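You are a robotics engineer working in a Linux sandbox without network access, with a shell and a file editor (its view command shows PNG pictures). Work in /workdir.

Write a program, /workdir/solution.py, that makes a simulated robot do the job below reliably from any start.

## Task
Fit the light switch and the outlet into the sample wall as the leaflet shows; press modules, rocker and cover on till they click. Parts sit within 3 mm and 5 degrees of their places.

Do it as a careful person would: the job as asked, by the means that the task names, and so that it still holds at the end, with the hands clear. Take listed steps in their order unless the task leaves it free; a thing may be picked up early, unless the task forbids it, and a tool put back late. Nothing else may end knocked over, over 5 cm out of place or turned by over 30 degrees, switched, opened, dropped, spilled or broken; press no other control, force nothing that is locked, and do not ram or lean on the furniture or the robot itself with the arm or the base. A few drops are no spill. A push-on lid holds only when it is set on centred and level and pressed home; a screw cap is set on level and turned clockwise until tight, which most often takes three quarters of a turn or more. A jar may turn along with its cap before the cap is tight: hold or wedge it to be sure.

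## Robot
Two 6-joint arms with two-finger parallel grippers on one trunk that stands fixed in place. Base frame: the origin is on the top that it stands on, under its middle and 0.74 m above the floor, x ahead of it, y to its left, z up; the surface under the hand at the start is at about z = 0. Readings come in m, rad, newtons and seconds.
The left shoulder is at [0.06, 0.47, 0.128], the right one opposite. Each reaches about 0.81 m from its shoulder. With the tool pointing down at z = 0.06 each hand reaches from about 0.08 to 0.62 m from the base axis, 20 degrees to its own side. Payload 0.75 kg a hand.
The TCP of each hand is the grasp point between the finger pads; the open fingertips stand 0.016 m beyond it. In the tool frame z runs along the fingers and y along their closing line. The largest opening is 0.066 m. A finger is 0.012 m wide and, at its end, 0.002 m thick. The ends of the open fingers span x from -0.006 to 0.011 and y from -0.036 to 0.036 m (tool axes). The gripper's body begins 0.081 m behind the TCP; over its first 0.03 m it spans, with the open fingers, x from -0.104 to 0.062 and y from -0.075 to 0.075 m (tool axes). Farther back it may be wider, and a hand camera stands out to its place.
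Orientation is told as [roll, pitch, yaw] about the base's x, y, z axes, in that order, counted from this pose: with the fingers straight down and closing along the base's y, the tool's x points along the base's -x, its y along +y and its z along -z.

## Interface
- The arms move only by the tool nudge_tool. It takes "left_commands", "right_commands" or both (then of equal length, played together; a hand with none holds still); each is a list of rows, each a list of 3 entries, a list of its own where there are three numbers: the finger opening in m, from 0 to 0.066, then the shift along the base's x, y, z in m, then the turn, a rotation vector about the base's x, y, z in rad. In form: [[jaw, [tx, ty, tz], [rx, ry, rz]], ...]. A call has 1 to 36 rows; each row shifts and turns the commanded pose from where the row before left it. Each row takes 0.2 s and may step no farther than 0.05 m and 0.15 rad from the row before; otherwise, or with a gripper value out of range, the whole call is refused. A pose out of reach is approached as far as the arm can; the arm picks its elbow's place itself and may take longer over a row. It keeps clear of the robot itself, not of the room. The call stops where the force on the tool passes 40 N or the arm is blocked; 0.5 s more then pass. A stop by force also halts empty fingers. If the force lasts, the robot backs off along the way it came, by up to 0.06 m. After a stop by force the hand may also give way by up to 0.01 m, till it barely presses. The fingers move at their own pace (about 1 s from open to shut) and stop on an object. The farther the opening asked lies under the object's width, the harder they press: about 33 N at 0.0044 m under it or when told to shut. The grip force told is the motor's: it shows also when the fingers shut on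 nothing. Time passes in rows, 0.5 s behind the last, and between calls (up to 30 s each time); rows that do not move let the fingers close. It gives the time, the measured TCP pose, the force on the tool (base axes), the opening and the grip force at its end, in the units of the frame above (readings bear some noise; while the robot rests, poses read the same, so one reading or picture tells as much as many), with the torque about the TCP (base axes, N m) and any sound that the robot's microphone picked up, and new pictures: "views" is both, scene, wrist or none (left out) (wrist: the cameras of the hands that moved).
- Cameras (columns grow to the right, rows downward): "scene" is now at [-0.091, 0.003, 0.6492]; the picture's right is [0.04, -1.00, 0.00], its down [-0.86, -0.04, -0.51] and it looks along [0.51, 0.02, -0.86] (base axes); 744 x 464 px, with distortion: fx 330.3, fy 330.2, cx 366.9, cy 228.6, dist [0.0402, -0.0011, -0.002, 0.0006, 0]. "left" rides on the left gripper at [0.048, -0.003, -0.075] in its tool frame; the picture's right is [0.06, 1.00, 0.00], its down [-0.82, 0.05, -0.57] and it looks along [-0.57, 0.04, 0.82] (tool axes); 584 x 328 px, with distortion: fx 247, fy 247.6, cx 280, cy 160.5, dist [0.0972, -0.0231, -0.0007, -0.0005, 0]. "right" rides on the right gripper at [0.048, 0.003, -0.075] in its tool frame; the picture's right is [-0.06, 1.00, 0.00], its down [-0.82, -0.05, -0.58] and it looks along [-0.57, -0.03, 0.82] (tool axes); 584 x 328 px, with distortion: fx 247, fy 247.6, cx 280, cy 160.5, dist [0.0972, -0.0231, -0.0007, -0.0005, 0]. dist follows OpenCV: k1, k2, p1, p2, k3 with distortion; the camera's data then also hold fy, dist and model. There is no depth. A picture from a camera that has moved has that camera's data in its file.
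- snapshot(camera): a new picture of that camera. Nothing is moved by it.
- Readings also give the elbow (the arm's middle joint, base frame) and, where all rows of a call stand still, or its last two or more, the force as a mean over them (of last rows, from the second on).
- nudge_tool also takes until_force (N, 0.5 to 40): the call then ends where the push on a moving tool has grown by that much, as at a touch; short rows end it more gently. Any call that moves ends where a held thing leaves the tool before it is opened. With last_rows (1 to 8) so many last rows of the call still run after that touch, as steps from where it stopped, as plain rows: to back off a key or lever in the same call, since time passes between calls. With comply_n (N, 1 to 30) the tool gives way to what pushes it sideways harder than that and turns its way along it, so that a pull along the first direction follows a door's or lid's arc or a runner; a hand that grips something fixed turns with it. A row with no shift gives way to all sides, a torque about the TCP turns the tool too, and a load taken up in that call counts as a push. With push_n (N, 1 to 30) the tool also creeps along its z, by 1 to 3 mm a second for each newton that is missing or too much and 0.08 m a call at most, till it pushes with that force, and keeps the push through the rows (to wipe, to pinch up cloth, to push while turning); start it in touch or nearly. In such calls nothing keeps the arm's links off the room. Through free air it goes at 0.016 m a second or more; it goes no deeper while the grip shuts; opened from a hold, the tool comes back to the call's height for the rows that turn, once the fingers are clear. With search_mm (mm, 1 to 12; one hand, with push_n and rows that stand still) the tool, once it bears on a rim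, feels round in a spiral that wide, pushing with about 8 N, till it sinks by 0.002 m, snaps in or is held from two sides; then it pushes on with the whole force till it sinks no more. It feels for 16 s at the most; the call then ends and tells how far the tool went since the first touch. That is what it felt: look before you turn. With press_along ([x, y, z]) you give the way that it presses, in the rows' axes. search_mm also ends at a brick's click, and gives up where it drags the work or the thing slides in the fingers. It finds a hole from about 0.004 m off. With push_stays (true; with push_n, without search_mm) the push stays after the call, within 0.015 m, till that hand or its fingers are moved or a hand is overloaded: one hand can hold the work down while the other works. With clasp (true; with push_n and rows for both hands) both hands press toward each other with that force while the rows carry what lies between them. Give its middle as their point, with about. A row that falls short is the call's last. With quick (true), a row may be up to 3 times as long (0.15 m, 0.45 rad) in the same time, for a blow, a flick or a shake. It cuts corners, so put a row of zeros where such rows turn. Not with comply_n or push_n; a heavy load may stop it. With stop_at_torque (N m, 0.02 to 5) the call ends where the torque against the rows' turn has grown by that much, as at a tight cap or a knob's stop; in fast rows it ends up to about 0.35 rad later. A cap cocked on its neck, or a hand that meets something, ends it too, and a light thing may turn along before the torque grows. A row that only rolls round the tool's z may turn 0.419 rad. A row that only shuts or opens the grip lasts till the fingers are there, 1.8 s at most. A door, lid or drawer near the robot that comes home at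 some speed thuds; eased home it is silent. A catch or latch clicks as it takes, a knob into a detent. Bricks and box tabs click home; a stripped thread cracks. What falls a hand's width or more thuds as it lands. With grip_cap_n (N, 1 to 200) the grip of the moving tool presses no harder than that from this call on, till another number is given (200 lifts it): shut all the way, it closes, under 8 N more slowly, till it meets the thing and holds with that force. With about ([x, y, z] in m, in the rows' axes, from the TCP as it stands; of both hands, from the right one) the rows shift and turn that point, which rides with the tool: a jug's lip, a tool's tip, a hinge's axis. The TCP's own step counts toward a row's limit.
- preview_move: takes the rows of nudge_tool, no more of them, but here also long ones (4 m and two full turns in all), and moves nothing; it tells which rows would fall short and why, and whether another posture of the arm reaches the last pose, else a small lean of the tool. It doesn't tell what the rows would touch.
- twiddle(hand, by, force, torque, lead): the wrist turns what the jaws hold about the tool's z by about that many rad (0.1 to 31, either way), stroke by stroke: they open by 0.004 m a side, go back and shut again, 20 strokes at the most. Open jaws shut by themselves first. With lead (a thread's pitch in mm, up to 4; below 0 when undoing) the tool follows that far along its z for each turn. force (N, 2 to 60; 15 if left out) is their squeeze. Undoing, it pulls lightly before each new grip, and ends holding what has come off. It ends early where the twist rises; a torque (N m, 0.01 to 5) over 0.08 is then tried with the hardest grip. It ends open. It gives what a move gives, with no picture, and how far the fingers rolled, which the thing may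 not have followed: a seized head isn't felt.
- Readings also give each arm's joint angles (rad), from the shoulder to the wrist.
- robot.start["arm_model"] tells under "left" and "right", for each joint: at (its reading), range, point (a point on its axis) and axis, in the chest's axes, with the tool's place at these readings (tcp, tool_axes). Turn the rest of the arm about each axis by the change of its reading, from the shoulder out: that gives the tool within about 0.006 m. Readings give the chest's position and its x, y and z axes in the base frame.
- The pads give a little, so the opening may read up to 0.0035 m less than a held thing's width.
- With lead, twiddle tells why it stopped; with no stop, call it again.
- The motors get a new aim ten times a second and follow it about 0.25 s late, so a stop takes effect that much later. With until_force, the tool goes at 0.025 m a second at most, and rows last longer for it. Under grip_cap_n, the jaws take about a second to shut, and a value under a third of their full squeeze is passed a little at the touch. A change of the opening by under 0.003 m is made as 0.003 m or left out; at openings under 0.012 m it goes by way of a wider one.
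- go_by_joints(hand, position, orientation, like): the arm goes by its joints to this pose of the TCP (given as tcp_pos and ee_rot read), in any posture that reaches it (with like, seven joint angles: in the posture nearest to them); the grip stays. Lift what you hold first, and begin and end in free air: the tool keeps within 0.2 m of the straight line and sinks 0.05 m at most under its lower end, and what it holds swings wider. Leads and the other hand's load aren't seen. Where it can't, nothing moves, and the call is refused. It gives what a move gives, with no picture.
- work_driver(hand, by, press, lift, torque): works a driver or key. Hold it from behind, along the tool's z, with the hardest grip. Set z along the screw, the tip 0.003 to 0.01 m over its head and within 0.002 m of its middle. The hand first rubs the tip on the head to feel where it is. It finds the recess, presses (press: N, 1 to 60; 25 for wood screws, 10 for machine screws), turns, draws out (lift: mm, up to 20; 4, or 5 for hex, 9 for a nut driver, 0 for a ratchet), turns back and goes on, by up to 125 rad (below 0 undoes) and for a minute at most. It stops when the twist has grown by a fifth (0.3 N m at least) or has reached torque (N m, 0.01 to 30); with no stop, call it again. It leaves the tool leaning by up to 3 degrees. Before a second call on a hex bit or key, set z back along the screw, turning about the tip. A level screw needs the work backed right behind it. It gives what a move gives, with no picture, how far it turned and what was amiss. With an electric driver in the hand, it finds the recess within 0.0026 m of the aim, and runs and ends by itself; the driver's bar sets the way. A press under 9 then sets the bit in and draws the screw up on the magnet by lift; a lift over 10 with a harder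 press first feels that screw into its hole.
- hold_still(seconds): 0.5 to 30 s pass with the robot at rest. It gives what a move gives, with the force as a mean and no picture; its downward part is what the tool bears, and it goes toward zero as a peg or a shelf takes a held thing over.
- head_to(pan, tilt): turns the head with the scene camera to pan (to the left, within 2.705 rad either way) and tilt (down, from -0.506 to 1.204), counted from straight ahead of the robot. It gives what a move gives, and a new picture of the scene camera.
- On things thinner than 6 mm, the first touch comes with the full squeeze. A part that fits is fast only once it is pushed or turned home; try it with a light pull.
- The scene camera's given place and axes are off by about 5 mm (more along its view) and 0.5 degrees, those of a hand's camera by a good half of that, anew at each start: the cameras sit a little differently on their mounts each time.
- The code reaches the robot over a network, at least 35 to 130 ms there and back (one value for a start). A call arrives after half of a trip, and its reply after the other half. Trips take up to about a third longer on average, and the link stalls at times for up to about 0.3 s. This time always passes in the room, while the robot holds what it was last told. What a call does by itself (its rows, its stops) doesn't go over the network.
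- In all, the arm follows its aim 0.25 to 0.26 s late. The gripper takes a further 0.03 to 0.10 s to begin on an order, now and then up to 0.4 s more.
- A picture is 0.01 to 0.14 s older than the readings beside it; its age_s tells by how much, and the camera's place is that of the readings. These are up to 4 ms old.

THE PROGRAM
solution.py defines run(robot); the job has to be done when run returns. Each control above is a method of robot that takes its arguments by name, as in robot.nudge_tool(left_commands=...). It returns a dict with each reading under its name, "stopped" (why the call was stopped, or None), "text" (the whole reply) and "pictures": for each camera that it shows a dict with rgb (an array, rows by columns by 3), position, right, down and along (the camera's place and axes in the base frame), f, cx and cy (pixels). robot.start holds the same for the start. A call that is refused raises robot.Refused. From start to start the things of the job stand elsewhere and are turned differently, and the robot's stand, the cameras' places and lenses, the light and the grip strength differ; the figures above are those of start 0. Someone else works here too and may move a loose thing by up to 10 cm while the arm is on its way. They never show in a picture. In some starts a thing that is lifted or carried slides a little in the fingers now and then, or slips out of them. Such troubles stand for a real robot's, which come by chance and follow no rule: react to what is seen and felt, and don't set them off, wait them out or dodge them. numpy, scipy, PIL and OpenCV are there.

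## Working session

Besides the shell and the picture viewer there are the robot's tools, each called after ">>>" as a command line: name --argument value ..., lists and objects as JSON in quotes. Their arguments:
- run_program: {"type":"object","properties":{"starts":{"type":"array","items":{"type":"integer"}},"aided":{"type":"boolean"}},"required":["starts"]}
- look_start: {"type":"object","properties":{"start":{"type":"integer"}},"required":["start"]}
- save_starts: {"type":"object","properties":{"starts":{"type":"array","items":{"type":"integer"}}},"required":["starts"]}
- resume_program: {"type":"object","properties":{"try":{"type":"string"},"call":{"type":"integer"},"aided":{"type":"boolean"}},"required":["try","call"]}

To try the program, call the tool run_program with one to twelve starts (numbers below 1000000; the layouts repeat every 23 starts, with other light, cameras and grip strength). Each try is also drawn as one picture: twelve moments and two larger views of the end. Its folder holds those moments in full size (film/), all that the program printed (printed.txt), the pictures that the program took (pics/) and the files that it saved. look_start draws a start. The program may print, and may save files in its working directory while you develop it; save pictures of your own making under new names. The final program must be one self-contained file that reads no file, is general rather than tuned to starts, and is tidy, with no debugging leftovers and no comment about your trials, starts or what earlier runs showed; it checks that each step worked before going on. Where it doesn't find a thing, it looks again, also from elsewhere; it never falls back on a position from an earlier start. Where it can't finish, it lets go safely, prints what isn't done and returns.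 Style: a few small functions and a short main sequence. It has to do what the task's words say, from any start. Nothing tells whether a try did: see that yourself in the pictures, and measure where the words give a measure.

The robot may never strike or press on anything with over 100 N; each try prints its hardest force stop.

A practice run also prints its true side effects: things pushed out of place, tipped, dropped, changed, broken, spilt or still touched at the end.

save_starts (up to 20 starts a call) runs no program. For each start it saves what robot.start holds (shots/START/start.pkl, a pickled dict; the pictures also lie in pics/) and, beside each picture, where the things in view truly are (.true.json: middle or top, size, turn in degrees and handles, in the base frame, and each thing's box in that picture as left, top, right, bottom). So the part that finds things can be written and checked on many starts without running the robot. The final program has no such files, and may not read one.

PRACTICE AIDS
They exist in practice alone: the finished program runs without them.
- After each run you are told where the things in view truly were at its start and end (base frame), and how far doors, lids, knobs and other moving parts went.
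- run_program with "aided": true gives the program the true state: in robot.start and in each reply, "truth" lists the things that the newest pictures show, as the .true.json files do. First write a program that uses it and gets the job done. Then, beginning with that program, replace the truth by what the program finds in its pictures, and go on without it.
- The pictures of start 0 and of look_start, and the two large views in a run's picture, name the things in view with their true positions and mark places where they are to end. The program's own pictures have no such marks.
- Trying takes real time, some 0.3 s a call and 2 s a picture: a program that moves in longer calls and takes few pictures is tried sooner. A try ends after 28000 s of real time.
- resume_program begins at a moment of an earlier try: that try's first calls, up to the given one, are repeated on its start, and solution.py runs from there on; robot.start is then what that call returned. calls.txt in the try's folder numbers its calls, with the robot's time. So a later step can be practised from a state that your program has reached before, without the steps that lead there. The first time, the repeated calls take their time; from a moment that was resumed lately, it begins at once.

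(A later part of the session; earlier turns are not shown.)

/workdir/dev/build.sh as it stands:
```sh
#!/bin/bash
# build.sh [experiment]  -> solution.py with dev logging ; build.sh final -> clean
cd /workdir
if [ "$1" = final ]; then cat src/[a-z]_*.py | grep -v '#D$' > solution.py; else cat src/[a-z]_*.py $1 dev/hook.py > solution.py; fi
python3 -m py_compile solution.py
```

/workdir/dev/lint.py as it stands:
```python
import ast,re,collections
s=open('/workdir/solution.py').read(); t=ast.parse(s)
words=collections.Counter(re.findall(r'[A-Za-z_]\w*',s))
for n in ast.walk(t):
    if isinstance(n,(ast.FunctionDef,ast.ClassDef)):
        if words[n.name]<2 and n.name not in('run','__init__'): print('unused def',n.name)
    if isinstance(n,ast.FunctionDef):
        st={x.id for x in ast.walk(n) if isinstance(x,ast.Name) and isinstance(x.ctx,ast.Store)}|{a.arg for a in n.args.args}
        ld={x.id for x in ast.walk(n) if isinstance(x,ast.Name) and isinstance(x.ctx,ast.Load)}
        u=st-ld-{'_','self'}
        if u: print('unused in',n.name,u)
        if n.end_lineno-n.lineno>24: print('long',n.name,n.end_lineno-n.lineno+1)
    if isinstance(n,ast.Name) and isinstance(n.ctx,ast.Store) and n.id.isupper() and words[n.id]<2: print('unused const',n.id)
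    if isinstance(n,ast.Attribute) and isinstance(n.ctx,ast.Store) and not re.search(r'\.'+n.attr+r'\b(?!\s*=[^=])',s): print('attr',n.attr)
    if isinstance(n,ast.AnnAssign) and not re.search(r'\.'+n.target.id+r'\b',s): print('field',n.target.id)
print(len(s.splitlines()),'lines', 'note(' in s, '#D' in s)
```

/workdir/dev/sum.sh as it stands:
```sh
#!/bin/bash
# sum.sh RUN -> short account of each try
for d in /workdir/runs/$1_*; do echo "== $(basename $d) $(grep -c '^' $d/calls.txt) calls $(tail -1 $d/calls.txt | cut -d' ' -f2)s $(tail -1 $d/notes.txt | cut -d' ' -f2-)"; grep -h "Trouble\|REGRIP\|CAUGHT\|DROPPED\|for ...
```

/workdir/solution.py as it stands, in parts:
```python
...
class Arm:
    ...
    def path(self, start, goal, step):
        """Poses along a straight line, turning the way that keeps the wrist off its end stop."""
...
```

>>> run_program --starts '[62,63,64,65,66,67,68,69,70,71,72,73]'

```text
start 62: the program ran to its end; ended at 511 s after 346 calls; force stops 0; side effects: none; picture: runs/045_start62/film.png
truly, at the start (base frame, m): double frame middle [0.204, 0.328, 0.005], turned 84.0 degrees; switch module middle [0.389, 0.261, 0.018], turned -75.0 degrees; outlet module middle [0.346, -0.213, 0.018], turned -137.0 degrees; switch rocker middle [0.134, -0.192, 0.005], turned -11.0 degrees; outlet cover middle [0.216, -0.331, 0.01], turned -71.0 degrees; switch and outlet leaflet middle [0.555, 0.054, 0.133], turned -90.0 degrees; new cartridge middle [0.25, -0.54, 0.032], turned -90.0 degrees
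truly, at the end (base frame, m): double frame middle [0.3, 0.05, 0.059], turned 90.0 degrees; outlet module middle [0.3, 0.014, 0.044], turned -91.0 degrees; switch rocker middle [0.3, 0.086, 0.062], turned -90.0 degrees; outlet cover middle [0.3, 0.015, 0.057], turned -91.0 degrees; new cartridge middle [0.25, -0.54, 0.032], turned -90.0 degrees
Trouble: the frame is not where it was seen
Trouble: stopped in row 6 (right hand): the held thing left the tool; the commanded pose is now the measured one
All parts are fitted and home.

start 63: the program ran to its end; ended at 450 s after 336 calls; force stops 0; side effects: none; picture: runs/045_start63/film.png
truly, at the start (base frame, m): double frame middle [0.253, 0.274, 0.005], turned 113.0 degrees; switch module middle [0.141, 0.105, 0.018], turned 66.0 degrees; outlet module middle [0.398, -0.23, 0.018], turned -107.0 degrees; switch rocker middle [0.158, -0.118, 0.005], turned -164.0 degrees; outlet cover middle [0.035, -0.269, 0.01], turned 149.0 degrees; switch and outlet leaflet middle [0.581, 0.018, 0.133], turned -91.0 degrees; new cartridge middle [0.25, -0.64, 0.032], turned -90.0 degrees
truly, at the end (base frame, m): double frame middle [0.3, -0.05, 0.059], turned 90.0 degrees; switch rocker middle [0.3, -0.014, 0.062], turned -90.0 degrees; outlet cover middle [0.3, -0.085, 0.057], turned 90.0 degrees; new cartridge middle [0.25, -0.64, 0.032], turned -90.0 degrees
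Trouble: the frame is not where it was seen
All parts are fitted and home.

start 64: the program ran to its end; ended at 326 s after 249 calls; force stops 0; side effects: none; picture: runs/045_start64/film.png
truly, at the start (base frame, m): double frame middle [0.264, 0.383, 0.005], turned 158.0 degrees; switch module middle [0.168, 0.235, 0.018], turned 76.0 degrees; outlet module middle [0.094, 0.094, 0.018], turned -70.0 degrees; switch rocker middle [0.146, -0.204, 0.005], turned -101.0 degrees; outlet cover middle [0.333, -0.136, 0.01], turned 114.0 degrees; new cartridge middle [0.2, -0.54, 0.032], turned -90.0 degrees; mixer tap leaflet middle [0.509, -0.75, 0.133], turned -90.0 degrees; switch and outlet leaflet middle [0.513, 0.051, 0.133], turned -94.0 degrees
truly, at the end (base frame, m): double frame middle [0.25, 0.05, 0.059], turned -90.0 degrees; outlet module middle [0.25, 0.014, 0.044], turned -90.0 degrees; switch rocker middle [0.25, 0.086, 0.062], turned -90.0 degrees; outlet cover middle [0.25, 0.015, 0.057], turned 89.0 degrees; new cartridge middle [0.2, -0.54, 0.032], turned -90.0 degrees; switch and outlet leaflet middle [0.513, 0.051, 0.133], turned -94.0 degrees
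All parts are fitted and home.

start 65: the program ran to its end; ended at 356 s after 288 calls; force stops 0; side effects: none; picture: runs/045_start65/film.png
truly, at the start (base frame, m): double frame middle [0.123, 0.175, 0.005], turned 100.0 degrees; switch module middle [0.365, 0.157, 0.018], turned -125.0 degrees; outlet module middle [0.338, -0.249, 0.018], turned -90.0 degrees; switch rocker middle [0.228, -0.236, 0.005], turned -115.0 degrees; outlet cover middle [0.077, -0.231, 0.01], turned 34.0 degrees; switch and outlet leaflet middle [0.547, 0.082, 0.133], turned -92.0 degrees; new cartridge middle [0.25, -0.64, 0.032], turned -90.0 degrees
truly, at the end (base frame, m): double frame middle [0.3, -0.05, 0.059], turned 90.0 degrees; switch rocker middle [0.3, -0.014, 0.062], turned -90.0 degrees; outlet cover middle [0.3, -0.085, 0.057], turned 90.0 degrees; new cartridge middle [0.25, -0.64, 0.032], turned -90.0 degrees; switch and outlet leaflet middle [0.547, 0.082, 0.133], turned -92.0 degrees
All parts are fitted and home.

start 66: the program ran to its end; ended at 374 s after 302 calls; force stops 0; side effects: none; picture: runs/045_start66/film.png
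truly, at the start (base frame, m): double frame middle [0.215, 0.191, 0.005], turned 38.0 degrees; switch module middle [0.374, 0.194, 0.018], turned 112.0 degrees; outlet module middle [0.105, -0.11, 0.018], turned 154.0 degrees; switch rocker middle [0.249, -0.252, 0.005], turned 125.0 degrees; outlet cover middle [0.176, -0.362, 0.01], turned 133.0 degrees; switch and outlet leaflet middle [0.55, -0.038, 0.133], turned -85.0 degrees
truly, at the end (base frame, m): double frame middle [0.3, -0.05, 0.059], turned 90.0 degrees; switch rocker middle [0.3, -0.014, 0.062], turned 90.0 degrees; outlet cover middle [0.3, -0.085, 0.057], turned 89.0 degrees; new cartridge middle [0.25, -0.64, 0.032], turned -90.0 degrees
All parts are fitted and home.

start 67: the program ran to its end; ended at 500 s after 322 calls; force stops 0; side effects: none; picture: runs/045_start67/film.png
truly, at the start (base frame, m): double frame middle [0.255, 0.307, 0.005], turned 110.0 degrees; switch module middle [0.394, 0.191, 0.018], turned -29.0 degrees; outlet module middle [0.305, -0.235, 0.018], turned -155.0 degrees; switch rocker middle [0.316, -0.36, 0.005], turned 81.0 degrees; outlet cover middle [0.385, -0.443, 0.01], turned -27.0 degrees; switch and outlet leaflet middle [0.508, -0.125, 0.133], turned -96.0 degrees
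truly, at the end (base frame, m): double frame middle [0.3, -0.05, 0.059], turned 90.0 degrees; switch module middle [0.3, -0.014, 0.044], turned -90.0 degrees; outlet module middle [0.3, -0.085, 0.044], turned 90.0 degrees; switch rocker middle [0.3, -0.014, 0.062], turned 90.0 degrees; outlet cover middle [0.3, -0.085, 0.057], turned 90.0 degrees; new cartridge middle [0.25, -0.64, 0.032], turned -90.0 degrees; switch and outlet leaflet middle [0.508, -0.125, 0.133], turned -96.0 degrees
Trouble: the switch module is not where it was seen
Trouble: stopped in row 3 (right hand): the held thing left the tool; the commanded pose is now the measured one
Trouble: stopped in row 15 (left hand): the held thing left the tool; the commanded pose is now the measured one
All parts are fitted and home.

start 68: the program ran to its end; ended at 372 s after 282 calls; force stops 0; side effects: none; picture: runs/045_start68/film.png
truly, at the start (base frame, m): double frame middle [0.259, 0.294, 0.005], turned -73.0 degrees; switch module middle [0.386, 0.111, 0.018], turned 96.0 degrees; outlet module middle [0.384, -0.25, 0.018], turned -115.0 degrees; switch rocker middle [0.15, -0.185, 0.005], turned 68.0 degrees; outlet cover middle [0.125, -0.293, 0.01], turned -41.0 degrees; switch and outlet leaflet middle [0.558, -0.096, 0.133], turned -87.0 degrees
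truly, at the end (base frame, m): double frame middle [0.3, -0.05, 0.059], turned -90.0 degrees; switch rocker middle [0.3, -0.014, 0.062], turned 91.0 degrees; outlet cover middle [0.3, -0.085, 0.057], turned -90.0 degrees; new cartridge middle [0.25, -0.64, 0.032], turned -90.0 degrees; switch and outlet leaflet middle [0.558, -0.096, 0.133], turned -87.0 degrees
Trouble: the switch module is not where it was seen
All parts are fitted and home.

start 69: the program ran to its end; ended at 515 s after 336 calls; force stops 0; side effects: none; picture: runs/045_start69/film.png
truly, at the start (base frame, m): double frame middle [0.262, 0.357, 0.005], turned 56.0 degrees; switch module middle [0.146, -0.022, 0.018], turned 29.0 degrees; outlet module middle [0.285, -0.143, 0.018], turned -24.0 degrees; switch rocker middle [0.232, -0.34, 0.005], turned 104.0 degrees; outlet cover middle [0.117, -0.182, 0.01], turned 71.0 degrees; switch and outlet leaflet middle [0.566, 0.011, 0.133], turned -86.0 degrees; new cartridge middle [0.25, -0.54, 0.032], turned -90.0 degrees
truly, at the end (base frame, m): double frame middle [0.3, 0.05, 0.059], turned 90.0 degrees; outlet module middle [0.3, 0.014, 0.044], turned -89.0 degrees; switch rocker middle [0.3, 0.086, 0.062], turned 91.0 degrees; outlet cover middle [0.3, 0.015, 0.057], turned 91.0 degrees; new cartridge middle [0.25, -0.54, 0.032], turned -90.0 degrees
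Trouble: stopped in row 13 (left hand): the held thing left the tool; the commanded pose is now the measured one
Trouble: the outlet module is not where it was seen
Trouble: stopped in row 18 (right hand): the held thing left the tool; the commanded pose is now the measured one
All parts are fitted and home.

start 70: the program ran to its end; ended at 449 s after 309 calls; force stops 0; side effects: none; picture: runs/045_start70/film.png
truly, at the start (base frame, m): double frame middle [0.043, 0.188, 0.005], turned -143.0 degrees; switch module middle [0.337, 0.204, 0.018], turned -140.0 degrees; outlet module middle [0.3, -0.301, 0.018], turned 10.0 degrees; switch rocker middle [0.192, -0.261, 0.005], turned 109.0 degrees; outlet cover middle [0.407, -0.367, 0.01], turned -48.0 degrees; switch and outlet leaflet middle [0.565, -0.035, 0.133], turned -91.0 degrees; new cartridge middle [0.25, -0.64, 0.032], turned -90.0 degrees
truly, at the end (base frame, m): double frame middle [0.3, -0.05, 0.059], turned -90.0 degrees; outlet module middle [0.3, -0.085, 0.044], turned 90.0 degrees; switch rocker middle [0.3, -0.014, 0.062], turned 90.0 degrees; outlet cover middle [0.3, -0.085, 0.057], turned 90.0 degrees; new cartridge middle [0.25, -0.64, 0.032], turned -90.0 degrees
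Trouble: stopped in row 14 (right hand): the held thing left the tool; the commanded pose is now the measured one
All parts are fitted and home.

start 71: the program ran to its end; ended at 683 s after 424 calls; force stops 0; side effects: none; picture: runs/045_start71/film.png
truly, at the start (base frame, m): double frame middle [0.305, 0.329, 0.005], turned 8.0 degrees; switch module middle [0.194, 0.081, 0.018], turned -105.0 degrees; outlet module middle [0.428, -0.154, 0.018], turned -72.0 degrees; switch rocker middle [0.14, -0.288, 0.005], turned -109.0 degrees; outlet cover middle [0.02, -0.211, 0.01], turned -9.0 degrees; switch and outlet leaflet middle [0.526, 0.167, 0.133], turned -96.0 degrees; new cartridge middle [0.25, -0.54, 0.032], turned -90.0 degrees
truly, at the end (base frame, m): double frame middle [0.3, 0.05, 0.059], turned 90.0 degrees; outlet module middle [0.3, 0.014, 0.044], turned 90.0 degrees; switch rocker middle [0.3, 0.086, 0.062], turned -90.0 degrees; outlet cover middle [0.3, 0.015, 0.057], turned -90.0 degrees; new cartridge middle [0.25, -0.54, 0.032], turned -90.0 degrees; switch and outlet leaflet middle [0.526, 0.167, 0.133], turned -96.0 degrees
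Trouble: stopped in row 3 (left hand): the held thing left the tool; the commanded pose is now the measured one
Trouble: the switch module is not where it was seen
Trouble: stopped in row 36 (right hand): the held thing left the tool; the commanded pose is now the measured one
All parts are fitted and home.

start 72: the program ran to its end; ended at 384 s after 294 calls; force stops 0; side effects: none; picture: runs/045_start72/film.png
truly, at the start (base frame, m): double frame middle [0.176, 0.195, 0.005], turned -101.0 degrees; switch module middle [0.37, 0.191, 0.018], turned 101.0 degrees; outlet module middle [0.421, -0.283, 0.018], turned 162.0 degrees; switch rocker middle [0.126, -0.052, 0.005], turned 97.0 degrees; outlet cover middle [0.367, -0.384, 0.01], turned 56.0 degrees; switch and outlet leaflet middle [0.56, 0.031, 0.133], turned -94.0 degrees
truly, at the end (base frame, m): double frame middle [0.3, -0.05, 0.059], turned -90.0 degrees; switch rocker middle [0.3, -0.014, 0.062], turned 90.0 degrees; outlet cover middle [0.3, -0.085, 0.057], turned 90.0 degrees; new cartridge middle [0.25, -0.64, 0.032], turned -90.0 degrees
All parts are fitted and home.

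start 73: the program ran to its end; ended at 528 s after 318 calls; force stops 0; side effects: none; picture: runs/045_start73/film.png
truly, at the start (base frame, m): double frame middle [0.158, 0.16, 0.005], turned 109.0 degrees; switch module middle [0.338, 0.197, 0.018], turned 73.0 degrees; outlet module middle [0.273, -0.273, 0.018], turned -98.0 degrees; switch rocker middle [0.094, -0.193, 0.005], turned 151.0 degrees; outlet cover middle [0.277, -0.426, 0.01], turned 149.0 degrees; switch and outlet leaflet middle [0.544, -0.102, 0.133], turned -97.0 degrees; new cartridge middle [0.25, -0.64, 0.032], turned -90.0 degrees
truly, at the end (base frame, m): double frame middle [0.3, -0.05, 0.059], turned -90.0 degrees; switch rocker middle [0.3, -0.014, 0.062], turned 90.0 degrees; outlet cover middle [0.3, -0.085, 0.057], turned -90.0 degrees; new cartridge middle [0.25, -0.64, 0.032], turned -90.0 degrees; switch and outlet leaflet middle [0.544, -0.102, 0.133], turned -97.0 degrees
Trouble: stopped in row 1 (left hand): the held thing left the tool; the commanded pose is now the measured one
Trouble: stopped in row 3 (left hand): the held thing left the tool; the commanded pose is now the measured one
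Trouble: stopped in row 23 (right hand): the held thing left the tool; the commanded pose is now the measured one
All parts are fitted and home.
```

```bash
cd /workdir && cp -r src /tmp/src_045 && W=110 dev/sum.sh 045 | grep -v "thud\|REGRIP\|not where\|DROPPED"; python3 - <<'E'
import cv2,glob,numpy as np
ims=[cv2.imread(f)[600:1000,0:640] for f in sorted(glob.glob('/workdir/runs/045_*/film.png'))[::3]]
cv2.imwrite('/workdir/dev/a.png',np.vstack([np.hstack(ims[:2]),np.hstack(ims[2:4])]))
E
```

```text
== 045_start62 346 calls 510.5s real 452 cpu 53
[54] CAUGHT cover [ -0.09  -0.38 -12.05   0.25  -0.45  -0.11]
== 045_start63 336 calls 449.6s real 379 cpu 27
== 045_start64 249 calls 325.6s real 300 cpu 19
== 045_start65 288 calls 356.0s real 310 cpu 19
== 045_start66 302 calls 374.0s real 351 cpu 20
[35] CAUGHT rocker [ 0.63 -0.74 -8.94  3.65 -3.04 -0.22]
== 045_start67 322 calls 500.4s real 467 cpu 78
== 045_start68 282 calls 371.5s real 337 cpu 26
== 045_start69 336 calls 515.1s real 464 cpu 64
== 045_start70 309 calls 448.8s real 405 cpu 50
== 045_start71 424 calls 683.3s real 665 cpu 127
[70] CAUGHT cover [ -0.52  -0.72 -10.11   0.34   0.26  -0.01]
[71] CAUGHT cover [-0.2  -0.28 -6.88  0.44 -0.54  0.18]
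== 045_start72 294 calls 384.4s real 339 cpu 19
== 045_start73 318 calls 527.7s real 475 cpu 97
```

View /workdir/dev/a.png

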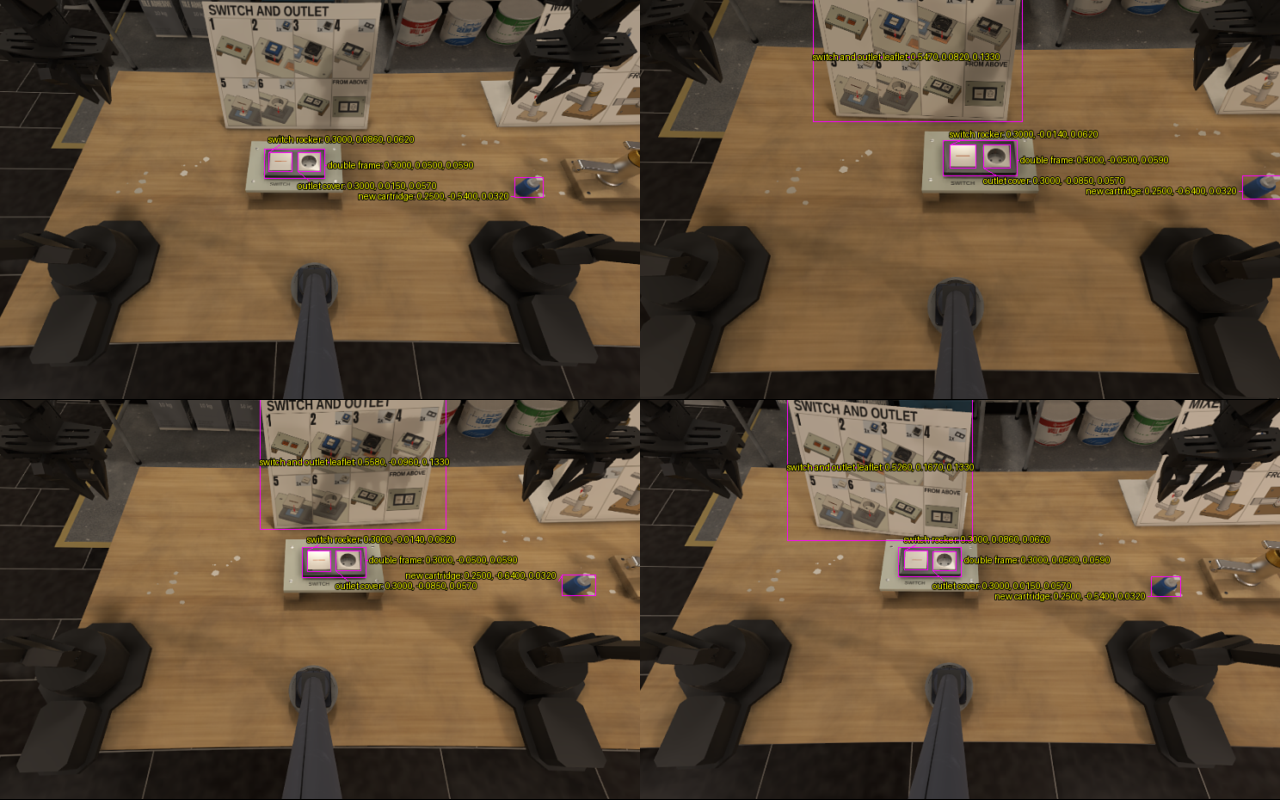

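```bash
cd /workdir && dev/build.sh final && cp solution.py /tmp/final_046.py && grep -n "note\|pickle\|open(\|#D\|truth\|run0\|start [0-9]" solution.py; python3 dev/lint.py
```

```text
long fit_edges 30
1622 lines False False
```

>>> run_program --starts '[1001,1002,1003,1004,1005,1006,1007,1008,1009,1010,1011,1012]'

```text
start 1001: the program ran to its end; ended at 335 s after 263 calls; force stops 0; side effects: none; picture: runs/046_start1001/film.png
truly, at the start (base frame, m): double frame middle [0.136, 0.255, 0.005], turned -115.0 degrees; switch module middle [0.326, 0.247, 0.018], turned 98.0 degrees; outlet module middle [0.023, -0.143, 0.018], turned -108.0 degrees; switch rocker middle [0.201, -0.383, 0.005], turned -66.0 degrees; outlet cover middle [0.238, -0.191, 0.01], turned 67.0 degrees; switch and outlet leaflet middle [0.519, 0.121, 0.133], turned -92.0 degrees
truly, at the end (base frame, m): double frame middle [0.25, 0.0, 0.059], turned -90.0 degrees; switch module middle [0.25, 0.036, 0.044], turned 90.0 degrees; outlet module middle [0.25, -0.035, 0.044], turned -91.0 degrees; switch rocker middle [0.25, 0.036, 0.062], turned -90.0 degrees; outlet cover middle [0.25, -0.035, 0.057], turned 90.0 degrees; new cartridge middle [0.2, -0.59, 0.032], turned -90.0 degrees; switch and outlet leaflet middle [0.519, 0.121, 0.133], turned -92.0 degrees
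All parts are fitted and home.

start 1002: the program ran to its end; ended at 353 s after 271 calls; force stops 0; side effects: none; picture: runs/046_start1002/film.png
truly, at the start (base frame, m): double frame middle [0.165, 0.176, 0.005], turned 113.0 degrees; switch module middle [0.367, 0.202, 0.018], turned 17.0 degrees; outlet module middle [0.343, -0.358, 0.018], turned 107.0 degrees; switch rocker middle [0.313, -0.232, 0.005], turned 179.0 degrees; outlet cover middle [0.201, -0.279, 0.01], turned -59.0 degrees; switch and outlet leaflet middle [0.538, -0.121, 0.133], turned -96.0 degrees; new cartridge middle [0.25, -0.64, 0.032], turned -90.0 degrees
truly, at the end (base frame, m): double frame middle [0.3, -0.05, 0.059], turned -90.0 degrees; switch rocker middle [0.3, -0.014, 0.062], turned 90.0 degrees; outlet cover middle [0.3, -0.085, 0.057], turned -90.0 degrees; new cartridge middle [0.25, -0.64, 0.032], turned -90.0 degrees; switch and outlet leaflet middle [0.538, -0.121, 0.133], turned -96.0 degrees
All parts are fitted and home.

start 1003: the program ran to its end; ended at 330 s after 263 calls; force stops 0; side effects: none; picture: runs/046_start1003/film.png
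truly, at the start (base frame, m): double frame middle [0.153, 0.237, 0.005], turned -88.0 degrees; switch module middle [0.347, 0.149, 0.018], turned -114.0 degrees; outlet module middle [0.203, -0.244, 0.018], turned 34.0 degrees; switch rocker middle [0.116, -0.031, 0.005], turned 80.0 degrees; outlet cover middle [0.372, -0.371, 0.01], turned 61.0 degrees; switch and outlet leaflet middle [0.567, 0.004, 0.133], turned -90.0 degrees
truly, at the end (base frame, m): double frame middle [0.3, -0.05, 0.059], turned -90.0 degrees; switch rocker middle [0.3, -0.014, 0.062], turned 90.0 degrees; outlet cover middle [0.3, -0.085, 0.057], turned 90.0 degrees; new cartridge middle [0.25, -0.64, 0.032], turned -90.0 degrees
All parts are fitted and home.

start 1004: the program ran to its end; ended at 461 s after 333 calls; force stops 0; side effects: none; picture: runs/046_start1004/film.png
truly, at the start (base frame, m): double frame middle [0.273, 0.478, 0.005], turned -21.0 degrees; switch module middle [0.419, 0.459, 0.018], turned 163.0 degrees; outlet module middle [0.259, -0.182, 0.018], turned 87.0 degrees; switch rocker middle [0.345, -0.082, 0.005], turned -118.0 degrees; outlet cover middle [0.137, -0.15, 0.01], turned -74.0 degrees; switch and outlet leaflet middle [0.557, 0.126, 0.133], turned -94.0 degrees
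truly, at the end (base frame, m): double frame middle [0.3, 0.15, 0.059], turned -90.0 degrees; switch rocker middle [0.3, 0.185, 0.062], turned -90.0 degrees; outlet cover middle [0.3, 0.114, 0.057], turned -90.0 degrees; new cartridge middle [0.25, -0.44, 0.032], turned -90.0 degrees; mixer tap leaflet middle [0.559, -0.65, 0.133], turned -90.0 degrees; switch and outlet leaflet middle [0.557, 0.126, 0.133], turned -94.0 degrees
Trouble: the switch module is not where it was seen
All parts are fitted and home.

start 1005: the program ran to its end; ended at 460 s after 320 calls; force stops 0; side effects: none; picture: runs/046_start1005/film.png
truly, at the start (base frame, m): double frame middle [0.204, 0.328, 0.005], turned 84.0 degrees; switch module middle [0.389, 0.261, 0.018], turned -75.0 degrees; outlet module middle [0.346, -0.213, 0.018], turned -137.0 degrees; switch rocker middle [0.134, -0.192, 0.005], turned -11.0 degrees; outlet cover middle [0.216, -0.331, 0.01], turned -71.0 degrees; switch and outlet leaflet middle [0.555, 0.054, 0.133], turned -90.0 degrees
truly, at the end (base frame, m): double frame middle [0.3, 0.05, 0.059], turned 90.0 degrees; outlet module middle [0.3, 0.014, 0.044], turned -91.0 degrees; switch rocker middle [0.3, 0.086, 0.062], turned 90.0 degrees; outlet cover middle [0.3, 0.015, 0.057], turned -91.0 degrees; new cartridge middle [0.25, -0.54, 0.032], turned -90.0 degrees
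Trouble: the rocker is not where it was seen
All parts are fitted and home.

start 1006: the program ran to its end; ended at 373 s after 286 calls; force stops 0; side effects: none; picture: runs/046_start1006/film.png
truly, at the start (base frame, m): double frame middle [0.253, 0.274, 0.005], turned 113.0 degrees; switch module middle [0.141, 0.105, 0.018], turned 66.0 degrees; outlet module middle [0.398, -0.23, 0.018], turned -107.0 degrees; switch rocker middle [0.158, -0.118, 0.005], turned -164.0 degrees; outlet cover middle [0.035, -0.269, 0.01], turned 149.0 degrees; switch and outlet leaflet middle [0.581, 0.018, 0.133], turned -91.0 degrees
truly, at the end (base frame, m): double frame middle [0.3, -0.05, 0.059], turned 90.0 degrees; switch rocker middle [0.3, -0.014, 0.062], turned -90.0 degrees; outlet cover middle [0.3, -0.085, 0.057], turned 90.0 degrees; new cartridge middle [0.25, -0.64, 0.032], turned -90.0 degrees
All parts are fitted and home.

start 1007: the program ran to its end; ended at 441 s after 315 calls; force stops 0; side effects: none; picture: runs/046_start1007/film.png
truly, at the start (base frame, m): double frame middle [0.264, 0.384, 0.005], turned 158.0 degrees; switch module middle [0.168, 0.236, 0.018], turned 76.0 degrees; outlet module middle [0.094, 0.094, 0.018], turned -70.0 degrees; switch rocker middle [0.146, -0.204, 0.005], turned -101.0 degrees; outlet cover middle [0.333, -0.135, 0.01], turned 114.0 degrees; switch and outlet leaflet middle [0.513, 0.051, 0.133], turned -94.0 degrees
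truly, at the end (base frame, m): double frame middle [0.25, 0.05, 0.059], turned -90.0 degrees; outlet module middle [0.25, 0.015, 0.044], turned -90.0 degrees; switch rocker middle [0.25, 0.086, 0.062], turned -90.0 degrees; outlet cover middle [0.25, 0.015, 0.057], turned 90.0 degrees; new cartridge middle [0.2, -0.54, 0.032], turned -90.0 degrees; switch and outlet leaflet middle [0.513, 0.051, 0.133], turned -94.0 degrees; mixer tap leaflet middle [0.509, -0.75, 0.133], turned -90.0 degrees
Trouble: stopped in row 1 (left hand): the held thing left the tool; the commanded pose is now the measured one
Trouble: stopped in row 12 (left hand): the held thing left the tool; the commanded pose is now the measured one
All parts are fitted and home.

start 1008: the program ran to its end; ended at 420 s after 315 calls; force stops 0; side effects: none; picture: runs/046_start1008/film.png
truly, at the start (base frame, m): double frame middle [0.123, 0.175, 0.005], turned 100.0 degrees; switch module middle [0.365, 0.157, 0.018], turned -125.0 degrees; outlet module middle [0.338, -0.249, 0.018], turned -90.0 degrees; switch rocker middle [0.228, -0.236, 0.005], turned -115.0 degrees; outlet cover middle [0.077, -0.231, 0.01], turned 34.0 degrees; switch and outlet leaflet middle [0.547, 0.082, 0.133], turned -92.0 degrees; new cartridge middle [0.25, -0.64, 0.032], turned -90.0 degrees
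truly, at the end (base frame, m): double frame middle [0.3, -0.05, 0.059], turned 90.0 degrees; switch rocker middle [0.3, -0.014, 0.062], turned -89.0 degrees; outlet cover middle [0.3, -0.085, 0.057], turned 90.0 degrees; new cartridge middle [0.25, -0.64, 0.032], turned -90.0 degrees; switch and outlet leaflet middle [0.547, 0.082, 0.133], turned -92.0 degrees
All parts are fitted and home.

start 1009: the program ran to its end; ended at 394 s after 317 calls; force stops 0; side effects: none; picture: runs/046_start1009/film.png
truly, at the start (base frame, m): double frame middle [0.215, 0.191, 0.005], turned 39.0 degrees; switch module middle [0.374, 0.194, 0.018], turned 112.0 degrees; outlet module middle [0.105, -0.11, 0.018], turned 154.0 degrees; switch rocker middle [0.249, -0.252, 0.005], turned 125.0 degrees; outlet cover middle [0.177, -0.362, 0.01], turned 133.0 degrees; switch and outlet leaflet middle [0.55, -0.037, 0.133], turned -85.0 degrees
truly, at the end (base frame, m): double frame middle [0.3, -0.05, 0.059], turned 90.0 degrees; switch rocker middle [0.3, -0.014, 0.062], turned 90.0 degrees; outlet cover middle [0.3, -0.085, 0.057], turned 89.0 degrees; new cartridge middle [0.25, -0.64, 0.032], turned -90.0 degrees
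Trouble: the switch module is not where it was seen
All parts are fitted and home.

start 1010: the program ran to its end; ended at 378 s after 286 calls; force stops 0; side effects: none; picture: runs/046_start1010/film.png
truly, at the start (base frame, m): double frame middle [0.255, 0.307, 0.005], turned 110.0 degrees; switch module middle [0.394, 0.191, 0.018], turned -29.0 degrees; outlet module middle [0.305, -0.235, 0.018], turned -155.0 degrees; switch rocker middle [0.315, -0.36, 0.005], turned 81.0 degrees; outlet cover middle [0.385, -0.444, 0.01], turned -27.0 degrees; switch and outlet leaflet middle [0.508, -0.125, 0.133], turned -96.0 degrees; new cartridge middle [0.25, -0.64, 0.032], turned -90.0 degrees
truly, at the end (base frame, m): double frame middle [0.3, -0.05, 0.059], turned 90.0 degrees; switch rocker middle [0.3, -0.014, 0.062], turned 90.0 degrees; outlet cover middle [0.3, -0.085, 0.057], turned 90.0 degrees; new cartridge middle [0.25, -0.64, 0.032], turned -90.0 degrees; switch and outlet leaflet middle [0.508, -0.125, 0.133], turned -96.0 degrees
Trouble: the frame is not where it was seen
All parts are fitted and home.

start 1011: the program ran to its end; ended at 447 s after 303 calls; force stops 0; side effects: none; picture: runs/046_start1011/film.png
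truly, at the start (base frame, m): double frame middle [0.259, 0.294, 0.005], turned -73.0 degrees; switch module middle [0.386, 0.111, 0.018], turned 96.0 degrees; outlet module middle [0.384, -0.25, 0.018], turned -115.0 degrees; switch rocker middle [0.15, -0.185, 0.005], turned 68.0 degrees; outlet cover middle [0.125, -0.293, 0.01], turned -41.0 degrees; switch and outlet leaflet middle [0.557, -0.096, 0.133], turned -87.0 degrees
truly, at the end (base frame, m): double frame middle [0.3, -0.05, 0.059], turned -90.0 degrees; switch rocker middle [0.3, -0.014, 0.062], turned 91.0 degrees; outlet cover middle [0.3, -0.085, 0.057], turned -90.0 degrees; new cartridge middle [0.25, -0.64, 0.032], turned -90.0 degrees; switch and outlet leaflet middle [0.557, -0.096, 0.133], turned -87.0 degrees
Trouble: stopped in row 6 (left hand): the held thing left the tool; the commanded pose is now the measured one
All parts are fitted and home.

start 1012: the program ran to its end; ended at 382 s after 294 calls; force stops 0; side effects: none; picture: runs/046_start1012/film.png
truly, at the start (base frame, m): double frame middle [0.262, 0.357, 0.005], turned 56.0 degrees; switch module middle [0.146, -0.022, 0.018], turned 29.0 degrees; outlet module middle [0.285, -0.143, 0.018], turned -24.0 degrees; switch rocker middle [0.232, -0.34, 0.005], turned 104.0 degrees; outlet cover middle [0.117, -0.182, 0.01], turned 71.0 degrees; switch and outlet leaflet middle [0.566, 0.011, 0.133], turned -86.0 degrees; new cartridge middle [0.25, -0.54, 0.032], turned -90.0 degrees
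truly, at the end (base frame, m): double frame middle [0.3, 0.05, 0.059], turned 90.0 degrees; outlet module middle [0.3, 0.014, 0.044], turned -90.0 degrees; switch rocker middle [0.3, 0.086, 0.062], turned 90.0 degrees; outlet cover middle [0.3, 0.015, 0.057], turned 90.0 degrees; new cartridge middle [0.25, -0.54, 0.032], turned -90.0 degrees
Trouble: the outlet module is not where it was seen
All parts are fitted and home.
```

>>> run_program --starts '[1013,1014,1015,1016,1017,1018,1019,1020,1021,1022,1023]'

```text
start 1013: the program ran to its end; ended at 574 s after 344 calls; force stops 0; side effects: none; picture: runs/047_start1013/film.png
truly, at the start (base frame, m): double frame middle [0.043, 0.188, 0.005], turned -143.0 degrees; switch module middle [0.338, 0.203, 0.018], turned -140.0 degrees; outlet module middle [0.3, -0.301, 0.018], turned 10.0 degrees; switch rocker middle [0.192, -0.261, 0.005], turned 109.0 degrees; outlet cover middle [0.407, -0.367, 0.01], turned -48.0 degrees; switch and outlet leaflet middle [0.565, -0.036, 0.133], turned -91.0 degrees; new cartridge middle [0.25, -0.64, 0.032], turned -90.0 degrees
truly, at the end (base frame, m): double frame middle [0.3, -0.05, 0.059], turned -90.0 degrees; outlet module middle [0.3, -0.086, 0.044], turned 89.0 degrees; switch rocker middle [0.3, -0.014, 0.062], turned 90.0 degrees; outlet cover middle [0.3, -0.085, 0.057], turned 90.0 degrees; new cartridge middle [0.25, -0.64, 0.032], turned -90.0 degrees
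Trouble: stopped in row 11 (right hand): the held thing left the tool; the commanded pose is now the measured one
All parts are fitted and home.

start 1014: the program ran to its end; ended at 423 s after 297 calls; force stops 0; side effects: none; picture: runs/047_start1014/film.png
truly, at the start (base frame, m): double frame middle [0.305, 0.329, 0.005], turned 8.0 degrees; switch module middle [0.194, 0.081, 0.018], turned -105.0 degrees; outlet module middle [0.428, -0.154, 0.018], turned -72.0 degrees; switch rocker middle [0.14, -0.288, 0.005], turned -109.0 degrees; outlet cover middle [0.02, -0.211, 0.01], turned -9.0 degrees; switch and outlet leaflet middle [0.526, 0.167, 0.133], turned -96.0 degrees; new cartridge middle [0.25, -0.54, 0.032], turned -90.0 degrees
truly, at the end (base frame, m): double frame middle [0.3, 0.05, 0.059], turned 90.0 degrees; outlet module middle [0.3, 0.014, 0.044], turned 90.0 degrees; switch rocker middle [0.3, 0.086, 0.062], turned -90.0 degrees; outlet cover middle [0.3, 0.015, 0.057], turned -90.0 degrees; new cartridge middle [0.25, -0.54, 0.032], turned -90.0 degrees; switch and outlet leaflet middle [0.526, 0.167, 0.133], turned -96.0 degrees
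All parts are fitted and home.

start 1015: the program ran to its end; ended at 351 s after 257 calls; force stops 0; side effects: none; picture: runs/047_start1015/film.png
truly, at the start (base frame, m): double frame middle [0.176, 0.195, 0.005], turned -101.0 degrees; switch module middle [0.37, 0.192, 0.018], turned 101.0 degrees; outlet module middle [0.421, -0.283, 0.018], turned 162.0 degrees; switch rocker middle [0.126, -0.052, 0.005], turned 97.0 degrees; outlet cover middle [0.368, -0.384, 0.01], turned 56.0 degrees; switch and outlet leaflet middle [0.56, 0.031, 0.133], turned -94.0 degrees
truly, at the end (base frame, m): double frame middle [0.3, -0.05, 0.059], turned -90.0 degrees; switch rocker middle [0.3, -0.014, 0.062], turned 90.0 degrees; outlet cover middle [0.3, -0.085, 0.057], turned 90.0 degrees; new cartridge middle [0.25, -0.64, 0.032], turned -90.0 degrees
All parts are fitted and home.

start 1016: the program ran to its end; ended at 468 s after 274 calls; force stops 0; side effects: none; picture: runs/047_start1016/film.png
truly, at the start (base frame, m): double frame middle [0.158, 0.16, 0.005], turned 109.0 degrees; switch module middle [0.338, 0.197, 0.018], turned 73.0 degrees; outlet module middle [0.273, -0.273, 0.018], turned -98.0 degrees; switch rocker middle [0.094, -0.193, 0.005], turned 151.0 degrees; outlet cover middle [0.277, -0.426, 0.01], turned 149.0 degrees; switch and outlet leaflet middle [0.544, -0.102, 0.133], turned -97.0 degrees; new cartridge middle [0.25, -0.64, 0.032], turned -90.0 degrees
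truly, at the end (base frame, m): double frame middle [0.3, -0.05, 0.059], turned -90.0 degrees; switch module middle [0.3, -0.014, 0.044], turned 90.0 degrees; outlet module middle [0.3, -0.085, 0.044], turned -91.0 degrees; switch rocker middle [0.3, -0.014, 0.062], turned 90.0 degrees; outlet cover middle [0.3, -0.085, 0.057], turned -90.0 degrees; new cartridge middle [0.25, -0.64, 0.032], turned -90.0 degrees; switch and outlet leaflet middle [0.544, -0.102, 0.133], turned -97.0 degrees
Trouble: the switch module is not where it was seen
Trouble: stopped in row 5 (left hand): the held thing left the tool; the commanded pose is now the measured one
Trouble: stopped in row 35 (left hand): the held thing left the tool; the commanded pose is now the measured one
Trouble: stopped in row 5 (right hand): the held thing left the tool; the commanded pose is now the measured one
All parts are fitted and home.

start 1017: the program ran to its end; ended at 421 s after 324 calls; force stops 0; side effects: none; picture: runs/047_start1017/film.png
truly, at the start (base frame, m): double frame middle [0.287, 0.421, 0.005], turned -1.0 degrees; switch module middle [0.167, 0.042, 0.018], turned 84.0 degrees; outlet module middle [0.39, -0.223, 0.018], turned -123.0 degrees; switch rocker middle [0.101, -0.134, 0.005], turned -98.0 degrees; outlet cover middle [0.266, -0.222, 0.01], turned 87.0 degrees; switch and outlet leaflet middle [0.532, 0.136, 0.133], turned -101.0 degrees
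truly, at the end (base frame, m): double frame middle [0.3, 0.1, 0.059], turned -90.0 degrees; switch rocker middle [0.3, 0.136, 0.062], turned -89.0 degrees; outlet cover middle [0.3, 0.065, 0.057], turned 90.0 degrees; new cartridge middle [0.25, -0.49, 0.032], turned -90.0 degrees; switch and outlet leaflet middle [0.532, 0.136, 0.133], turned -101.0 degrees; mixer tap leaflet middle [0.559, -0.7, 0.133], turned -90.0 degrees
All parts are fitted and home.

start 1018: the program ran to its end; ended at 524 s after 368 calls; force stops 0; side effects: none; picture: runs/047_start1018/film.png
truly, at the start (base frame, m): double frame middle [0.147, 0.269, 0.005], turned 164.0 degrees; switch module middle [0.442, 0.31, 0.018], turned -149.0 degrees; outlet module middle [0.329, -0.164, 0.018], turned -70.0 degrees; switch rocker middle [0.165, -0.118, 0.005], turned -12.0 degrees; outlet cover middle [0.208, -0.252, 0.01], turned 143.0 degrees; switch and outlet leaflet middle [0.575, 0.004, 0.133], turned -92.0 degrees
truly, at the end (base frame, m): double frame middle [0.3, 0.05, 0.059], turned -90.0 degrees; outlet module middle [0.3, 0.015, 0.044], turned -89.0 degrees; switch rocker middle [0.3, 0.086, 0.062], turned -90.0 degrees; outlet cover middle [0.3, 0.015, 0.057], turned 90.0 degrees; new cartridge middle [0.25, -0.54, 0.032], turned -90.0 degrees
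Trouble: stopped in row 2 (right hand): the held thing left the tool; the commanded pose is now the measured one
Trouble: stopped in row 16 (right hand): the held thing left the tool; the commanded pose is now the measured one
All parts are fitted and home.

start 1019: the program ran to its end; ended at 359 s after 256 calls; force stops 0; side effects: none; picture: runs/047_start1019/film.png
truly, at the start (base frame, m): double frame middle [0.356, 0.316, 0.005], turned 36.0 degrees; switch module middle [0.095, -0.075, 0.018], turned 10.0 degrees; outlet module middle [0.262, -0.223, 0.018], turned 84.0 degrees; switch rocker middle [0.351, 0.019, 0.005], turned 24.0 degrees; outlet cover middle [0.206, -0.355, 0.01], turned -56.0 degrees; switch and outlet leaflet middle [0.529, -0.058, 0.133], turned -92.0 degrees
truly, at the end (base frame, m): double frame middle [0.25, 0.0, 0.059], turned 90.0 degrees; outlet module middle [0.25, -0.036, 0.044], turned 90.0 degrees; switch rocker middle [0.25, 0.036, 0.062], turned 90.0 degrees; outlet cover middle [0.25, -0.035, 0.057], turned -90.0 degrees; new cartridge middle [0.2, -0.59, 0.032], turned -90.0 degrees; switch and outlet leaflet middle [0.529, -0.058, 0.133], turned -92.0 degrees
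All parts are fitted and home.

start 1020: the program ran to its end; ended at 533 s after 336 calls; force stops 0; side effects: none; picture: runs/047_start1020/film.png
truly, at the start (base frame, m): double frame middle [0.216, 0.288, 0.005], turned 93.0 degrees; switch module middle [0.434, 0.293, 0.018], turned 51.0 degrees; outlet module middle [0.335, -0.198, 0.018], turned -173.0 degrees; switch rocker middle [0.099, -0.134, 0.005], turned 28.0 degrees; outlet cover middle [0.204, -0.326, 0.01], turned -110.0 degrees; switch and outlet leaflet middle [0.553, -0.02, 0.133], turned -82.0 degrees; new cartridge middle [0.25, -0.54, 0.032], turned -90.0 degrees
truly, at the end (base frame, m): double frame middle [0.3, 0.05, 0.059], turned 90.0 degrees; outlet module middle [0.3, 0.014, 0.044], turned -90.0 degrees; switch rocker middle [0.3, 0.086, 0.062], turned 90.0 degrees; outlet cover middle [0.3, 0.015, 0.057], turned -90.0 degrees; new cartridge middle [0.25, -0.54, 0.032], turned -90.0 degrees
Trouble: stopped in row 1 (left hand): the held thing left the tool; the commanded pose is now the measured one
Trouble: the switch module is not where it was seen
All parts are fitted and home.

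start 1021: the program ran to its end; ended at 408 s after 292 calls; force stops 0; side effects: none; picture: runs/047_start1021/film.png
truly, at the start (base frame, m): double frame middle [0.079, 0.207, 0.005], turned 60.0 degrees; switch module middle [0.221, 0.261, 0.018], turned 60.0 degrees; outlet module middle [0.066, -0.263, 0.018], turned -5.0 degrees; switch rocker middle [0.305, -0.031, 0.005], turned 125.0 degrees; outlet cover middle [0.3, -0.256, 0.01], turned -106.0 degrees; switch and outlet leaflet middle [0.47, -0.07, 0.133], turned -87.0 degrees
truly, at the end (base frame, m): double frame middle [0.2, -0.05, 0.059], turned 90.0 degrees; switch module middle [0.2, -0.014, 0.044], turned 90.0 degrees; outlet module middle [0.2, -0.085, 0.044], turned -89.0 degrees; switch rocker middle [0.2, -0.014, 0.062], turned -90.0 degrees; outlet cover middle [0.2, -0.085, 0.057], turned -90.0 degrees; new cartridge middle [0.15, -0.64, 0.032], turned -90.0 degrees; switch and outlet leaflet middle [0.476, -0.07, 0.133], turned -88.0 degrees
Trouble: the frame is not where it was seen
Trouble: stopped in row 5 (right hand): the held thing left the tool; the commanded pose is now the measured one
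All parts are fitted and home.

start 1022: the program ran to its end; ended at 355 s after 260 calls; force stops 0; side effects: none; picture: runs/047_start1022/film.png
truly, at the start (base frame, m): double frame middle [0.173, 0.213, 0.005], turned -11.0 degrees; switch module middle [0.362, 0.189, 0.018], turned -26.0 degrees; outlet module middle [0.358, -0.374, 0.018], turned -149.0 degrees; switch rocker middle [0.301, -0.272, 0.005], turned -11.0 degrees; outlet cover middle [0.206, -0.28, 0.01], turned -21.0 degrees; switch and outlet leaflet middle [0.58, -0.146, 0.133], turned -90.0 degrees
truly, at the end (base frame, m): double frame middle [0.3, -0.05, 0.059], turned 90.0 degrees; switch rocker middle [0.3, -0.014, 0.062], turned 91.0 degrees; outlet cover middle [0.3, -0.085, 0.057], turned 90.0 degrees; new cartridge middle [0.25, -0.64, 0.032], turned -90.0 degrees; switch and outlet leaflet middle [0.58, -0.146, 0.133], turned -90.0 degrees
All parts are fitted and home.

start 1023: the program ran to its end; ended at 386 s after 282 calls; force stops 0; side effects: none; picture: runs/047_start1023/film.png
truly, at the start (base frame, m): double frame middle [0.127, 0.25, 0.005], turned 90.0 degrees; switch module middle [0.282, 0.218, 0.018], turned -115.0 degrees; outlet module middle [0.313, -0.296, 0.018], turned 165.0 degrees; switch rocker middle [0.107, -0.313, 0.005], turned -91.0 degrees; outlet cover middle [0.171, -0.229, 0.01], turned 119.0 degrees; switch and outlet leaflet middle [0.471, -0.033, 0.133], turned -91.0 degrees
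truly, at the end (base frame, m): double frame middle [0.2, -0.05, 0.059], turned -90.0 degrees; switch module middle [0.2, -0.015, 0.044], turned -90.0 degrees; outlet module middle [0.2, -0.086, 0.044], turned -91.0 degrees; switch rocker middle [0.2, -0.014, 0.062], turned -91.0 degrees; outlet cover middle [0.2, -0.085, 0.057], turned 90.0 degrees; new cartridge middle [0.15, -0.64, 0.032], turned -90.0 degrees; switch and outlet leaflet middle [0.471, -0.033, 0.133], turned -91.0 degrees
Trouble: the frame is not where it was seen
Trouble: the cover is not in its seat
All parts are fitted and home.
```

```bash
cd /workdir && cmp solution.py /tmp/final_046.py && cmp solution.py runs/047_start1023/solution.py && echo same; grep -c "left the tool" runs/04[67]_*/printed.txt | grep -v ":0" | tr '\n' ' '; echo; cat runs/04[67]_*/printed.txt | sed 's/in row [0-9]* ([a-z]* hand)//; s/the \(switch module\|outlet module\|frame\|rocker\|cover\) is not where/the part is not where/' | sort | uniq -c | cut -c1-110; python3 - <<'E'
import cv2,glob,json,numpy as np,os
ims=[]
for d in sorted(glob.glob('/workdir/runs/04[67]_*')):
    im=cv2.imread(sorted(glob.glob(d+'/film/*.png'))[-1])
    g=im.astype(float); m=((g[...,1]>g[...,2]*0.93)&(g[...,1]>g[...,0]*1.08)&(g[...,1]>110)).astype(np.float32)
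    h,w=m.shape; m[:h//5]=0; m[:,:w//4]=0; m[:,3*w//4:]=0
    y,x=np.unravel_index(cv2.blur(m,(w//6,h//7)).argmax(),m.shape); s=w//8
    c=cv2.resize(cv2.copyMakeBorder(im,s,s,s,s,0)[y+s-s*2//3:y+s+s*2//3,x:x+2*s],(270,180),interpolation=cv2.INTER_CUBIC)
    cv2.putText(c,d[-4:],(4,16),0,.55,(0,255,255),1); ims.append(c)
ims.append(ims[0]*0)
top=np.vstack([np.hstack(ims[i:i+6]) for i in range(0,24,6)])
p=sorted(glob.glob('/workdir/runs/047_start1023/pics/*_right.png')+glob.glob('/workdir/runs/047_start1023/pics/*_left.png'))[-12:]
row=[cv2.resize(cv2.imread(f),(405,228)) for f in p]
for r,f in zip(row,p): cv2.putText(r,os.path.basename(f),(4,16),0,.5,(0,255,255),1)
cv2.imwrite('/workdir/dev/a.png',np.vstack([top]+[np.hstack(row[i:i+4]) for i in (0,4,8)]))
E
```

```text
same
runs/046_start1007/printed.txt:2 runs/046_start1011/printed.txt:1 runs/047_start1013/printed.txt:1 runs/047_start1016/printed.txt:3 runs/047_start1018/printed.txt:2 runs/047_start1020/printed.txt:1 runs/047_start1021/printed.txt:1 
     23 All parts are fitted and home.
     11 Trouble: stopped : the held thing left the tool; the commanded pose is now the measured one
      1 Trouble: the cover is not in its seat
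      9 Trouble: the part is not where it was seen
```

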